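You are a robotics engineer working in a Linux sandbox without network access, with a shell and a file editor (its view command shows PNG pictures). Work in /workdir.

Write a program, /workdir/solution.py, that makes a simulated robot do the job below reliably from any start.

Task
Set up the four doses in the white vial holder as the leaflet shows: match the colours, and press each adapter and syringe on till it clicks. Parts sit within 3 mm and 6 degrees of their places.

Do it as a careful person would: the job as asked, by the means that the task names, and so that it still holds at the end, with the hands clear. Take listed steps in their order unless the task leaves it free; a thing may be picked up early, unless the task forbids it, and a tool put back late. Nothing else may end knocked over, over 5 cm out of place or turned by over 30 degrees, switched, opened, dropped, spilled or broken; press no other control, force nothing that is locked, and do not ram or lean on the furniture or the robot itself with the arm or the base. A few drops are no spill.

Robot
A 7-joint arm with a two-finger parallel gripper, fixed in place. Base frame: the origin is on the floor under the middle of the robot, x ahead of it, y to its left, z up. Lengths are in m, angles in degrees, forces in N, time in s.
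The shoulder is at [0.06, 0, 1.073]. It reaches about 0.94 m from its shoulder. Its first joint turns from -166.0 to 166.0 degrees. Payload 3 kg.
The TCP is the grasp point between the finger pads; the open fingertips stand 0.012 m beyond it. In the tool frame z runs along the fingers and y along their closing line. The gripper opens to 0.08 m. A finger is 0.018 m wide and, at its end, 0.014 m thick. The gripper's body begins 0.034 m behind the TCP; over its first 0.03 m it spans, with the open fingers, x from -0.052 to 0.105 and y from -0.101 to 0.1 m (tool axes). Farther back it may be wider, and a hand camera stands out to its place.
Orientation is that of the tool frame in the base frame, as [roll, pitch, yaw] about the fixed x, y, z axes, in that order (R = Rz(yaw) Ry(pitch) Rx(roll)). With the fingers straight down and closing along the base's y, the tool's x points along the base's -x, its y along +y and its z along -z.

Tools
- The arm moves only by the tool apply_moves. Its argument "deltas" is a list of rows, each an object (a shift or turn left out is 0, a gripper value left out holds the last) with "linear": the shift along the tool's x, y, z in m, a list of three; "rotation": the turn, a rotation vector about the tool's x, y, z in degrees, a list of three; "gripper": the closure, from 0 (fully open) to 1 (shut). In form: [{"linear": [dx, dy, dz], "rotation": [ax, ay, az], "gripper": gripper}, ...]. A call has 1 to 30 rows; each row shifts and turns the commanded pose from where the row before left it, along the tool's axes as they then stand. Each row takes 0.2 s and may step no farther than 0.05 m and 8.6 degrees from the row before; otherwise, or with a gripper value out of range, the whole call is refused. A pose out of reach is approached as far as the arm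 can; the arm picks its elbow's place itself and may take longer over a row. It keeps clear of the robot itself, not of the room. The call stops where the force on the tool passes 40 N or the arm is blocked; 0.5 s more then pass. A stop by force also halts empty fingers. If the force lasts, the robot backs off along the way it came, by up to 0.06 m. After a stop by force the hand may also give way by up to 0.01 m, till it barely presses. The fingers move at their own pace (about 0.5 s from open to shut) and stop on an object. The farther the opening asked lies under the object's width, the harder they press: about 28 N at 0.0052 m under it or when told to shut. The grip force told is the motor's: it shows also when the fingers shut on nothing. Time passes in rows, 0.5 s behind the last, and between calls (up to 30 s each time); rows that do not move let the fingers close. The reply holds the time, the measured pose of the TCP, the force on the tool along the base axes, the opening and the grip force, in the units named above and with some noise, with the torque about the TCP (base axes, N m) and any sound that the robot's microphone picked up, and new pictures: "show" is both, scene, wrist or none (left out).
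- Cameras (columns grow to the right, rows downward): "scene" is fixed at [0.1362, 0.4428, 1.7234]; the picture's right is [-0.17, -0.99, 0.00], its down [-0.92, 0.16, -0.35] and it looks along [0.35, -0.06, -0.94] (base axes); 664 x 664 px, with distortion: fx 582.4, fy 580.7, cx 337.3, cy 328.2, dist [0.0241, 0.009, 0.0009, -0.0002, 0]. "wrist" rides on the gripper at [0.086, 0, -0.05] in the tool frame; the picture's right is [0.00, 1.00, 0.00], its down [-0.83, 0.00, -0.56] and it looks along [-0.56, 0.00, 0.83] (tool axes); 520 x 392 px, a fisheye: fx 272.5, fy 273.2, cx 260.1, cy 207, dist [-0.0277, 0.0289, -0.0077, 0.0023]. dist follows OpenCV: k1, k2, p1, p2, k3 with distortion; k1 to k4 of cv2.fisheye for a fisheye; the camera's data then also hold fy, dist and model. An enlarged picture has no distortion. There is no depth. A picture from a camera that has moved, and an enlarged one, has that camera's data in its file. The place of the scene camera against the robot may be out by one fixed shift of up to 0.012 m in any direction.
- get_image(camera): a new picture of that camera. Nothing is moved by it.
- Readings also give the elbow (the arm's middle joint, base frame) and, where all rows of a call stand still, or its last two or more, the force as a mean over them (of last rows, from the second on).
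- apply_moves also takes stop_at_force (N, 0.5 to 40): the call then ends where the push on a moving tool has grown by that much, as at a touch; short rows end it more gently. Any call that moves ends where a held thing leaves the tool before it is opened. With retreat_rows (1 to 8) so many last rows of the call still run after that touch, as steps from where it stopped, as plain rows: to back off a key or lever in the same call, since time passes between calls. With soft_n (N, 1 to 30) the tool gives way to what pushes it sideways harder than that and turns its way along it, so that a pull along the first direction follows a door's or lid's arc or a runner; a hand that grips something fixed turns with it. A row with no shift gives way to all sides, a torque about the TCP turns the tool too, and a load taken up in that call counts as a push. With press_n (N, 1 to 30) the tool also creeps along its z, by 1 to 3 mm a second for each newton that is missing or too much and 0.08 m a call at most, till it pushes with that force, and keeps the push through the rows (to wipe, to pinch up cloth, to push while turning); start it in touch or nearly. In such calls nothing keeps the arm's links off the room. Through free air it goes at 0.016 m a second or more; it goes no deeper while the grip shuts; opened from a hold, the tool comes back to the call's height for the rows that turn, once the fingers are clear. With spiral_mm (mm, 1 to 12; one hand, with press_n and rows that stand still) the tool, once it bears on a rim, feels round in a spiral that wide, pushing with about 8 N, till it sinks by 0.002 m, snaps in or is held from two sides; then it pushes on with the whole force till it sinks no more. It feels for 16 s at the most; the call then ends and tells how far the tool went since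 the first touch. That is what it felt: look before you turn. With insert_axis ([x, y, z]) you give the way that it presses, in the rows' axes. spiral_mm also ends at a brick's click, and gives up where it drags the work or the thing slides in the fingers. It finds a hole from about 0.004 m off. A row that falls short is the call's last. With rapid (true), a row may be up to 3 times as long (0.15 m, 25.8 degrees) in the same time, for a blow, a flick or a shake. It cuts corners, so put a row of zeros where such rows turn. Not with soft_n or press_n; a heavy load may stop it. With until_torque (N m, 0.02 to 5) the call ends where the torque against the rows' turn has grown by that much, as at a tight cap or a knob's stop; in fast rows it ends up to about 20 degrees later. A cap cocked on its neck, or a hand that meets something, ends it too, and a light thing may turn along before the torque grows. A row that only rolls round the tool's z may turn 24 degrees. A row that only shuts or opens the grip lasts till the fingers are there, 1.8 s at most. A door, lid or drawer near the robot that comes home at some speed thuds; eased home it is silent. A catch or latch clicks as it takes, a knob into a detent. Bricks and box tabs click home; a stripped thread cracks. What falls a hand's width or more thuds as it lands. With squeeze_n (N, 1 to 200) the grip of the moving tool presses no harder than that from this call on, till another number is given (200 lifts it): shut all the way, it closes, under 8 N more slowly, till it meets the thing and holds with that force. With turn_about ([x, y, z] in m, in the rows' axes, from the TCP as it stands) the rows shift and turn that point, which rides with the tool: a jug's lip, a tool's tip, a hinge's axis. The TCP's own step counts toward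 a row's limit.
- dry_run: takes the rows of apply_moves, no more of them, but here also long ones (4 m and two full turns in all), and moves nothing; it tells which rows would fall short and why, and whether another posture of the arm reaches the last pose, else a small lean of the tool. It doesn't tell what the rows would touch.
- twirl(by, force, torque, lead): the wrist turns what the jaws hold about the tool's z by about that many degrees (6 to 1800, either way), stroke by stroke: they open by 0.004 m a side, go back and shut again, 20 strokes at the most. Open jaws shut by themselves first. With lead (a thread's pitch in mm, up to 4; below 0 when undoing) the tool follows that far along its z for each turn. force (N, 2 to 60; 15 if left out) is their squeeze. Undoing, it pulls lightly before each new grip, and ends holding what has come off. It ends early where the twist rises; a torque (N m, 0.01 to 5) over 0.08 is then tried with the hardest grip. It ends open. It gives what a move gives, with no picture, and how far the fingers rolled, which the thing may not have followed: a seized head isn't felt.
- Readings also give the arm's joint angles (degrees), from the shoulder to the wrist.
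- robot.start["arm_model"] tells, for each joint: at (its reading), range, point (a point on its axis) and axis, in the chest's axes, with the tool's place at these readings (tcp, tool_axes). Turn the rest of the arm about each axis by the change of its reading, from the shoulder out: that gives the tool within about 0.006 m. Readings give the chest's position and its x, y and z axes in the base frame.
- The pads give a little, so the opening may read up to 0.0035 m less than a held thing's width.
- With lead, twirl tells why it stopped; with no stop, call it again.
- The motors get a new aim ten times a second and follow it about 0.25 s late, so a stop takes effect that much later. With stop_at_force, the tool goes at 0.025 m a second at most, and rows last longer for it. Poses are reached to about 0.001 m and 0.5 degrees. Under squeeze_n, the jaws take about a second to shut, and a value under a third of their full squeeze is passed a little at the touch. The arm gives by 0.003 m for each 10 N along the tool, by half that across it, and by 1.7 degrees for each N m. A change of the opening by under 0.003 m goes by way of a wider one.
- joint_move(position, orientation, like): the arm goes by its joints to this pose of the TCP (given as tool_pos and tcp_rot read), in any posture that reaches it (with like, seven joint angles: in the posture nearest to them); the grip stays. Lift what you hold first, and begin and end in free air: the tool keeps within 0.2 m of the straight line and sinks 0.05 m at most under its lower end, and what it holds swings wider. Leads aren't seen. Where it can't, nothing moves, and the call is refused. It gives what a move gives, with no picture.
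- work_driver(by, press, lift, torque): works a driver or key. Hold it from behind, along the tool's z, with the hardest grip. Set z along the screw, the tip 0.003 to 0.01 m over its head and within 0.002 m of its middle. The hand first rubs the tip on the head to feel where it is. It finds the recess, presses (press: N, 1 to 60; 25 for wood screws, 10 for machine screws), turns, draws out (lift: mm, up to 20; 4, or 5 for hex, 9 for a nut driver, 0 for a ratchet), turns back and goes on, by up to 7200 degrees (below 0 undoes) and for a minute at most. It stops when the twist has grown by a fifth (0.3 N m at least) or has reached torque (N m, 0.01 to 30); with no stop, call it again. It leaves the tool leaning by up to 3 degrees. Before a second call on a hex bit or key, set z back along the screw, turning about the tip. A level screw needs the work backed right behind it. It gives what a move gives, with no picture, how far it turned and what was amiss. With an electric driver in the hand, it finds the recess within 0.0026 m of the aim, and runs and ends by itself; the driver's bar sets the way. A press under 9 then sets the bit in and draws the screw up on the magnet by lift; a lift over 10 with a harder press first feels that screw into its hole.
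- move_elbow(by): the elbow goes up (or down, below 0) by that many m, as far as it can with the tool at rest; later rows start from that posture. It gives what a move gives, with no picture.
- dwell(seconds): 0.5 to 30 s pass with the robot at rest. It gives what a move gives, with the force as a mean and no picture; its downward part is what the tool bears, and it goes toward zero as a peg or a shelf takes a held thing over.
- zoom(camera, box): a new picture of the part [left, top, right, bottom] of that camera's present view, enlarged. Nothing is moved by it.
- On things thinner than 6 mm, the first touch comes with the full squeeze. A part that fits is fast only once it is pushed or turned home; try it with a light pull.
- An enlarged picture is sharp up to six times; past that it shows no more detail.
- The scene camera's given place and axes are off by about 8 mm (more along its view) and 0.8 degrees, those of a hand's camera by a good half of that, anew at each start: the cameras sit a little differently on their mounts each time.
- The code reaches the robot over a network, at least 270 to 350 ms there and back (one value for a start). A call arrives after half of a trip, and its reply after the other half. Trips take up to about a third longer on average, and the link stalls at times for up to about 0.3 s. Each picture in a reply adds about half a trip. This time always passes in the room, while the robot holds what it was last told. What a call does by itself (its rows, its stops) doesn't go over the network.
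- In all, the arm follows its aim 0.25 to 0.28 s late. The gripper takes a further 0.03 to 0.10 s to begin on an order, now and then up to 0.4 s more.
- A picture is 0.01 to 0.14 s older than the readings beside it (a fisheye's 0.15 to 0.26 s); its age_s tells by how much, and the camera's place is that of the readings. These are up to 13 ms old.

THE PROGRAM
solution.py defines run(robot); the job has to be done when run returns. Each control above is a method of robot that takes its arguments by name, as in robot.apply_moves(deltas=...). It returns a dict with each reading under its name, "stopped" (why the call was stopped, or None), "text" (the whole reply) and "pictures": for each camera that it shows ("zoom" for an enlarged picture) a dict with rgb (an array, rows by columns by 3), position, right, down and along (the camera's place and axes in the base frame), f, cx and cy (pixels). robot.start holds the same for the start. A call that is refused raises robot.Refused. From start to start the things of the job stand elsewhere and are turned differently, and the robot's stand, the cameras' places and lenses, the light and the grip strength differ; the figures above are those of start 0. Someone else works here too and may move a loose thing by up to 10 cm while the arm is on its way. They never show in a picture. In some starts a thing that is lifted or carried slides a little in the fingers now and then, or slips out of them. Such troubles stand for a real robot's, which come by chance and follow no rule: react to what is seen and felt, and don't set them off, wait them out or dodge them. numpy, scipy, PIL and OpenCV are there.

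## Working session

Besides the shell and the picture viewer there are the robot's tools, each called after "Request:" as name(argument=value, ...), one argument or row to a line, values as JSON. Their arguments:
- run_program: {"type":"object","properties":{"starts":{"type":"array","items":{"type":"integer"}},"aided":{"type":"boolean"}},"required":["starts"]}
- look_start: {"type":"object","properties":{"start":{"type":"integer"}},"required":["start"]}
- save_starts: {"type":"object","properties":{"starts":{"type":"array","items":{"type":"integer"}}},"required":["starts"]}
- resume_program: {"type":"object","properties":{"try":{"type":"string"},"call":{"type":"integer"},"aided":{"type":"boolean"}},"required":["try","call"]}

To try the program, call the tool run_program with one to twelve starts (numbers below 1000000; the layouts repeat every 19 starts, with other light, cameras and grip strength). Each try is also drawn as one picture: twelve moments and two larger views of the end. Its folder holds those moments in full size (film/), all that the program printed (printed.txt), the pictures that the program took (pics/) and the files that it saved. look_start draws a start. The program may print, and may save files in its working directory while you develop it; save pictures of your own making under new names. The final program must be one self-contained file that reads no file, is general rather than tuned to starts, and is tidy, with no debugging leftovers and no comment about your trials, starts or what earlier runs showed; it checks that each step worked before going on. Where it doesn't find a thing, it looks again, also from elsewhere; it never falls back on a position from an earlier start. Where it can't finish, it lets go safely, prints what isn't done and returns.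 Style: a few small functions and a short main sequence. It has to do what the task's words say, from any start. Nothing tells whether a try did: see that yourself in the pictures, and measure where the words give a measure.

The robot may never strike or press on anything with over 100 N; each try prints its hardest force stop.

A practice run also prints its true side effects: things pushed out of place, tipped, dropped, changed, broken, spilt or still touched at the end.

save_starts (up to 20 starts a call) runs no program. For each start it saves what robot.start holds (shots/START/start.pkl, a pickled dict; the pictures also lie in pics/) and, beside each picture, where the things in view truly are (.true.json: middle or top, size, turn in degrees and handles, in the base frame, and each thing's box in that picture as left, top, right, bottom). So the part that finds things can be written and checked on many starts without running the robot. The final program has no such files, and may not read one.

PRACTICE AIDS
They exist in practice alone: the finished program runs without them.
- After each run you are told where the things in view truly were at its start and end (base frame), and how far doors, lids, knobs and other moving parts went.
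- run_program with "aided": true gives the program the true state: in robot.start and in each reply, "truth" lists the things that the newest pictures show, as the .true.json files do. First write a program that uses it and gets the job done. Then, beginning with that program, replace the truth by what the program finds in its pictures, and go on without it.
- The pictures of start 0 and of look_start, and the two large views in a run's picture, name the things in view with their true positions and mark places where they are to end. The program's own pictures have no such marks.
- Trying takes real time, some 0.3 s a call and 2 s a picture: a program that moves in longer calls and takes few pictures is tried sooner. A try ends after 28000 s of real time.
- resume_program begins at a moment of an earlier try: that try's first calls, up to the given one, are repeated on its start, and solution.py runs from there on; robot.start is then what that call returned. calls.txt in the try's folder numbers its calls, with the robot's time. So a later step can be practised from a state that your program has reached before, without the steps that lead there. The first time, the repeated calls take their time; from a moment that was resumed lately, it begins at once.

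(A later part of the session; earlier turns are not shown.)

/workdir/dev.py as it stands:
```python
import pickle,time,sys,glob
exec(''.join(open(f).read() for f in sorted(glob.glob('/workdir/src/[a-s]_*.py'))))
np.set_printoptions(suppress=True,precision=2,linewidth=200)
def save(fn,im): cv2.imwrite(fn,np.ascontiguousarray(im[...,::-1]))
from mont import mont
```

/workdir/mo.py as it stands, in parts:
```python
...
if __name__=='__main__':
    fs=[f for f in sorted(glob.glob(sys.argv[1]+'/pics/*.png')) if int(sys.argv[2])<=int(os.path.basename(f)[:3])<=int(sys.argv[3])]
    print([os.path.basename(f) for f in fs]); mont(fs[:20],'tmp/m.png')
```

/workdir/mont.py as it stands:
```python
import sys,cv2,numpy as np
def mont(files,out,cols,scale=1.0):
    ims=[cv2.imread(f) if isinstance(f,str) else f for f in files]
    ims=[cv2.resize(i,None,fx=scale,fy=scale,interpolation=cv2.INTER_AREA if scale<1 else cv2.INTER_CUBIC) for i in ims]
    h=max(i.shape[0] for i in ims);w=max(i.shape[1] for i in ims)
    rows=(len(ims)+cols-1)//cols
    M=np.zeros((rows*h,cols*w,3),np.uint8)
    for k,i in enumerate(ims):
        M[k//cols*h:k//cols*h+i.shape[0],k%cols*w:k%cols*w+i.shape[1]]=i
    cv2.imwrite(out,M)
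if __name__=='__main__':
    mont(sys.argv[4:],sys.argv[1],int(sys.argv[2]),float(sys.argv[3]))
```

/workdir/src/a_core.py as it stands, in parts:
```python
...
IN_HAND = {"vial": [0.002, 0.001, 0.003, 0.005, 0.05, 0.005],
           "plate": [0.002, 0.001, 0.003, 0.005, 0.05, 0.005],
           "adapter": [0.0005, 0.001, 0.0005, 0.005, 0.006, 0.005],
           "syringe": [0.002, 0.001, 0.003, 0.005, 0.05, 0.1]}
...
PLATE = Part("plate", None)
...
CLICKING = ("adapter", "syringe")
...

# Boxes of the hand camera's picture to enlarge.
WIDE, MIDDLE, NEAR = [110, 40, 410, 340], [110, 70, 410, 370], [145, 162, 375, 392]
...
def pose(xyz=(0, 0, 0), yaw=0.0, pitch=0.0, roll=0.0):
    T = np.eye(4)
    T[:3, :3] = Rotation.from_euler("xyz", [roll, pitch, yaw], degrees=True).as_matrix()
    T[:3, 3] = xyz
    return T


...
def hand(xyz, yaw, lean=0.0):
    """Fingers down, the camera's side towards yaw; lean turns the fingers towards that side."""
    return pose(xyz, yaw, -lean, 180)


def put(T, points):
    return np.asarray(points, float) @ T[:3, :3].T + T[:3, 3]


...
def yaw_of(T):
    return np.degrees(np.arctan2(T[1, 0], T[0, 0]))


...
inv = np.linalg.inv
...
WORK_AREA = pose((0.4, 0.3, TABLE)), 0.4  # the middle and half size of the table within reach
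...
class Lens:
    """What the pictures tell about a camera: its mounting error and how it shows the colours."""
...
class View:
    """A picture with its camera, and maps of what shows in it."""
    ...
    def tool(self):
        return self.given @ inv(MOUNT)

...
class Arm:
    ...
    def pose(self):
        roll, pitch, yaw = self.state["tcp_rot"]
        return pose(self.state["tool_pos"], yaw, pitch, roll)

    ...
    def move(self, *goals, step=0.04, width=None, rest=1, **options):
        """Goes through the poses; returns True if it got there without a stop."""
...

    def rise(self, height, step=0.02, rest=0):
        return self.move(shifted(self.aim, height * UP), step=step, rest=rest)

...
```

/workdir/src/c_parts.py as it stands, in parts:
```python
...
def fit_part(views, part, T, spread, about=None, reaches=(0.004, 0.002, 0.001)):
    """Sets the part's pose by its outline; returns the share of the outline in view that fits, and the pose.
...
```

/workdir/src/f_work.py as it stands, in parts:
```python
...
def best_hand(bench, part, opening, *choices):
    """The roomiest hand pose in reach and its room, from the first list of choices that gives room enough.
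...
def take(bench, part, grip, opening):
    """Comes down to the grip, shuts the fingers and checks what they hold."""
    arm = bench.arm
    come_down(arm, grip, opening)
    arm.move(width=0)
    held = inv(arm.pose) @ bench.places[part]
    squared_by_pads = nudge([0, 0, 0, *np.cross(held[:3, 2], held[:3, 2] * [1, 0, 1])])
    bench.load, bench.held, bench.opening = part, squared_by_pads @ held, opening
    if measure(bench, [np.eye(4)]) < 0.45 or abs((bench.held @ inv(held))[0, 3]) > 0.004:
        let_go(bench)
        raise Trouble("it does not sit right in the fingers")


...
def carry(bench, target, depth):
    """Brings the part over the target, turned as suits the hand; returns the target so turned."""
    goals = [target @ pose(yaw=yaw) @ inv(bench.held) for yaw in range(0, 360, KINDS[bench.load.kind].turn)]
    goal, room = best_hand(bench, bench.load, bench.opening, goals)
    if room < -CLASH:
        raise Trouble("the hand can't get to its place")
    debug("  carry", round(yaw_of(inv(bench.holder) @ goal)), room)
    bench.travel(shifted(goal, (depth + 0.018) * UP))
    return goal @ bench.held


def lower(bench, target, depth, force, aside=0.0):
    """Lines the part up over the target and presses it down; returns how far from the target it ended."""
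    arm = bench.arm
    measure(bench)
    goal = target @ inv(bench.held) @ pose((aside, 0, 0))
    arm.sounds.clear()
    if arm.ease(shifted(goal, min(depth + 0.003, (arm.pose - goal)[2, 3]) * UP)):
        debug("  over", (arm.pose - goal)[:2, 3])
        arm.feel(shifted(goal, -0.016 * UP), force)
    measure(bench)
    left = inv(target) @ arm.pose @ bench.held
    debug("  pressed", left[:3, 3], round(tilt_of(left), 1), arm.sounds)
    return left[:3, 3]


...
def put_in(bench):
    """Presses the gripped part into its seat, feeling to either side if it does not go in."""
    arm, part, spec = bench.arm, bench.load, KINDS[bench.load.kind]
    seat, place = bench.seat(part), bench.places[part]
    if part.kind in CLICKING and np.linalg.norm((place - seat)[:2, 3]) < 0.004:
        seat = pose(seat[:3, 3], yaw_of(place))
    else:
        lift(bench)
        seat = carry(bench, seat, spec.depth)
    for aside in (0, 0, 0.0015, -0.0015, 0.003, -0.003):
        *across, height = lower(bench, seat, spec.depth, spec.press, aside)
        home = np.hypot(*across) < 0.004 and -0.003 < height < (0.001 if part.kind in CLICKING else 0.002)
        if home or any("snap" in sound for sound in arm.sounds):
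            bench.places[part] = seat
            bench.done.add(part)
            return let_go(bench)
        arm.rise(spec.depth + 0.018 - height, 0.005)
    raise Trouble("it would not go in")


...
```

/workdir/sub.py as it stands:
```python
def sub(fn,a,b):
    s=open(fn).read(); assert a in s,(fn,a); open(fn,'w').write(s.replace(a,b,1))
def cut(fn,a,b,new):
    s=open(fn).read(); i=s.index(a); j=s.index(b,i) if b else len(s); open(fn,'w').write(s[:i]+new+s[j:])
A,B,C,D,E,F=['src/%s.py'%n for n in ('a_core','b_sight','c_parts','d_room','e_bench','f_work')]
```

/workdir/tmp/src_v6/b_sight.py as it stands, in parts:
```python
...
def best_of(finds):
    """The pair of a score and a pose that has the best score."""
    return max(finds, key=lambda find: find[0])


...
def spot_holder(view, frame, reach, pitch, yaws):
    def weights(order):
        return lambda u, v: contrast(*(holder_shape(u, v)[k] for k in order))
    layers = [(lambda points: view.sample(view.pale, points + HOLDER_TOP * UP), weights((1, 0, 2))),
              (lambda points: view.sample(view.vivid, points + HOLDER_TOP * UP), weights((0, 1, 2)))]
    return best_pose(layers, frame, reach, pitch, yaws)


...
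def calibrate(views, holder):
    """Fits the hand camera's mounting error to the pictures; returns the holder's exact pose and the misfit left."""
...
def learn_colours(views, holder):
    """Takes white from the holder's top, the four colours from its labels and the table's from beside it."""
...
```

View /workdir/tmp/m.png

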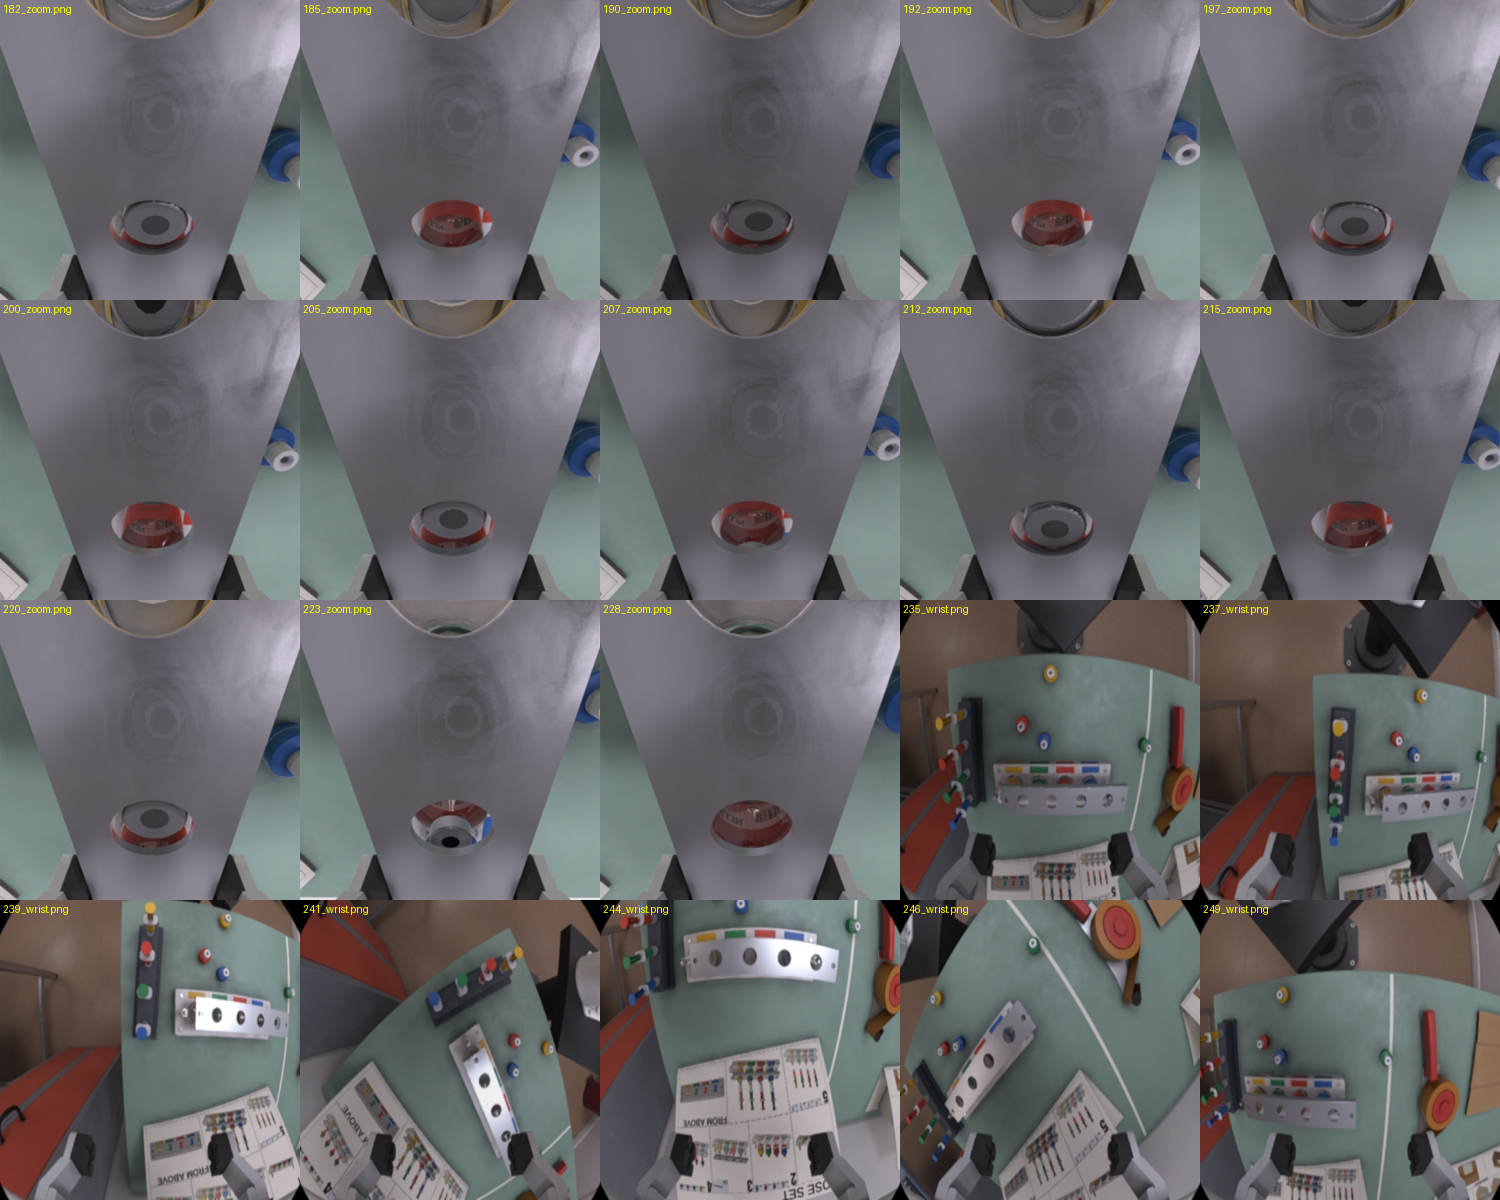

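```bash
cd /workdir && cat > t64.py <<'EOF'
from dev import *
import json,os
from PIL import Image
run=sys.argv[1]
def load(f):
    d=json.load(open(f[:-4]+'.json'));d['rgb']=np.array(Image.open(f).convert('RGB'));return d
fs=sorted(glob.glob(run+'/pics/*.png'))
W=[f for f in fs if 'wrist' in f][1:13]
lens=Lens()
score,H=best_of(spot_holder(View(load(f),Lens()),*WORK_AREA,0.005,range(0,360,3)) for f in fs[:2])
views=[View(load(f),lens,0.08) for f in W]
H,rest=calibrate(views[7:],H)
learn_colours(views[7:],H)
print(H[:3,3]*1000,yaw_of(H),rest,lens.error*1000)
seat=H@pose((0,0,0.0525))
held=None
for n in map(int,sys.argv[2:]):
    v=View(load(run+'/pics/%03d_zoom.png'%n),lens,0.0505)
    t=inv(H)@v.tool
    if held is None:
        best=[]
        for x in (0,0.008,-0.008):
            best.append(fit_part([v],PLATE,v.tool@inv(hand((x,0,0.011),0)),IN_HAND['plate'],v.tool))
        s,T=best_of(best)
    else: s,T=fit_part([v],PLATE,v.tool@held,IN_HAND['plate'],v.tool)
    held=inv(v.tool)@T
    E=inv(seat)@T
    print(n,'share %.2f'%s,'plate',E[:3,3]*1000,'rpy',Rotation.from_matrix(E[:3,:3]).as_euler('xyz',degrees=True),'pins',put(E,[(-0.131,0,0),(0.131,0,0)]).ravel()*1000,'held',held[:3,3]*1000,'%.2f'%yaw_of(held))
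EOF
OMP_NUM_THREADS=1 python t64.py runs/037_start1003 173 175 177 182 185 190 192 197 200 205 207 212 215 220; ls runs/037_start1003/pics/2[5-8]*.png
```

```text
[352.11 365.89 740.  ] -44.9728892523114 0.00018335210649052084 [  0.32  -6.25   2.44   0.22 -10.14   3.87]
173 share 0.90 plate [-29.84   0.35  12.85] rpy [ 0.16  0.2  -0.12] pins [-160.84    0.63   13.3   101.16    0.07   12.39] held [ 8.93  0.07 10.6 ] 0.01
175 share 0.86 plate [-30.41   0.61  22.09] rpy [ 0.38  0.21 -0.08] pins [-161.41    0.79   22.58  100.59    0.42   21.6 ] held [ 8.94  0.12 10.58] -0.02
177 share 0.76 plate [-1.31  1.09 33.68] rpy [-0.01 -0.12 -0.01] pins [-132.31    1.11   33.41  129.69    1.07   33.96] held [ 8.77  0.06 10.73] 0.01
182 share 0.76 plate [-0.1   1.2  10.77] rpy [-0.15 -0.9   0.24] pins [-131.08    0.66    8.71  130.89    1.74   12.83] held [ 9.04  0.03 10.52] -0.02
185 share 0.76 plate [ 0.48 -0.03 34.15] rpy [-0.26 -0.29  0.11] pins [-130.52   -0.27   33.48  131.48    0.22   34.82] held [ 9.06  0.12 10.48] -0.10
190 share 0.86 plate [-0.77  2.24 12.43] rpy [0.15 0.14 0.03] pins [-131.77    2.18   12.76  130.23    2.31   12.11] held [ 9.04  0.09 10.51] -0.02
192 share 0.78 plate [-0.26  1.02 34.99] rpy [0.19 0.17 0.02] pins [-131.26    0.97   35.37  130.74    1.07   34.61] held [ 9.07  0.11 10.46] -0.01
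197 share 0.80 plate [ 1.34  1.   11.96] rpy [-0.07 -0.37  0.1 ] pins [-129.66    0.77   11.11  132.33    1.24   12.82] held [ 8.93  0.03 10.42] -0.01
200 share 0.85 plate [ 3.82  1.12 34.18] rpy [-0.01 -0.17 -0.06] pins [-127.18    1.26   33.8   134.82    0.99   34.56] held [ 8.94  0.04 10.22] 0.08
205 share 0.88 plate [-2.06  0.73 12.49] rpy [-0.04  0.18  0.1 ] pins [-133.06    0.51   12.9   128.94    0.95   12.08] held [ 9.09  0.09 10.22] -0.05
207 share 0.76 plate [-3.9   0.01 34.79] rpy [-0.04  0.15  0.11] pins [-134.89   -0.23   35.14  127.1     0.25   34.44] held [ 9.11  0.13 10.24] -0.07
212 share 0.90 plate [ 2.33  1.24 12.21] rpy [ 0.01  0.05 -0.4 ] pins [-128.67    2.16   12.32  133.33    0.32   12.11] held [ 8.97  0.12 10.31] -0.04
215 share 0.83 plate [ 2.87  2.31 33.9 ] rpy [ 0.04  0.23 -0.46] pins [-128.12    3.36   34.43  133.87    1.26   33.38] held [ 8.89  0.11 10.24] 0.00
220 share 0.85 plate [-2.68  1.13 12.38] rpy [0.09 0.15 0.08] pins [-133.68    0.94   12.73  128.31    1.31   12.04] held [ 9.06  0.13 10.19] -0.05
runs/037_start1003/pics/252_zoom.png
runs/037_start1003/pics/254_zoom.png
runs/037_start1003/pics/261_zoom.png
runs/037_start1003/pics/263_zoom.png
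runs/037_start1003/pics/265_zoom.png
runs/037_start1003/pics/271_zoom.png
runs/037_start1003/pics/275_zoom.png
runs/037_start1003/pics/278_zoom.png
runs/037_start1003/pics/282_zoom.png
runs/037_start1003/pics/289_zoom.png
```

```bash
cd /workdir && cp -r src tmp/src_v7 && cat > e22.py <<'EOF'
from sub import *
sub(A,'''    def rise(self, height''','''    def shut(self):
        """Shuts the fingers, once more if a jolt has halted them."""
        return self.move(width=0) or self.move(width=0)

    def rise(self, height''')
s=open(F).read(); assert s.count('arm.move(width=0)')==2; open(F,'w').write(s.replace('arm.move(width=0)','arm.shut()'))
sub(A,'''# Boxes of the hand''','''# Where to aim, in mm from a seat, each time that a part does not go in.
FEELERS = [(0, 0), (0, 0), (0, 0), (1.5, 0), (0, 1.5), (-1.5, 0), (0, -1.5), (3, 0), (-3, 0)]

# Boxes of the hand''')
sub(F,'''    goal, room = best_hand(bench, bench.load, bench.opening, goals)
''','''    goals.sort(key=lambda T: np.linalg.norm((T - bench.arm.aim)[:3, :3]))
    choices = [goals[:1], goals[1:]] if bench.load == PLATE else [goals]
    goal, room = best_hand(bench, bench.load, bench.opening, *choices)
''')
sub(F,'def lower(bench, target, depth, force, aside=0.0):','def lower(bench, target, depth, force):')
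sub(F,'goal = target @ inv(bench.held) @ pose((aside, 0, 0))','goal = target @ inv(bench.held)')
sub(F,'''    for aside in (0, 0, 0.0015, -0.0015, 0.003, -0.003):
        *across, height = lower(bench, seat, spec.depth, spec.press, aside)
        home = np.hypot(*across) < 0.004 and -0.003 < height < (0.001 if part.kind in CLICKING else 0.002)
''','''    drift = np.zeros(2)
    for feeler in FEELERS:
        aside = np.divide(feeler, 1000) - drift
        *miss, height = lower(bench, seat @ pose((*aside, 0)), spec.depth, spec.press)
        home = np.hypot(*aside + miss) < 0.004 and -0.003 < height < (0.001 if part.kind in CLICKING else 0.002)
''')
sub(F,'''        arm.rise(spec.depth + 0.018 - height, 0.005)
''','''        drift = (drift + np.clip(miss, -0.002, 0.002)) / 2
        arm.rise(spec.depth + 0.018 - height, 0.005)
''')
sub(F,'"""Presses the gripped part into its seat, feeling to either side if it does not go in."""','"""Presses the gripped part into its seat; if it does not go in, allows for the arm\'s drift and feels round."""')
EOF
python e22.py && ./build.sh src/z_dev.py && python -c "import solution"
```

```text
(no output)
```

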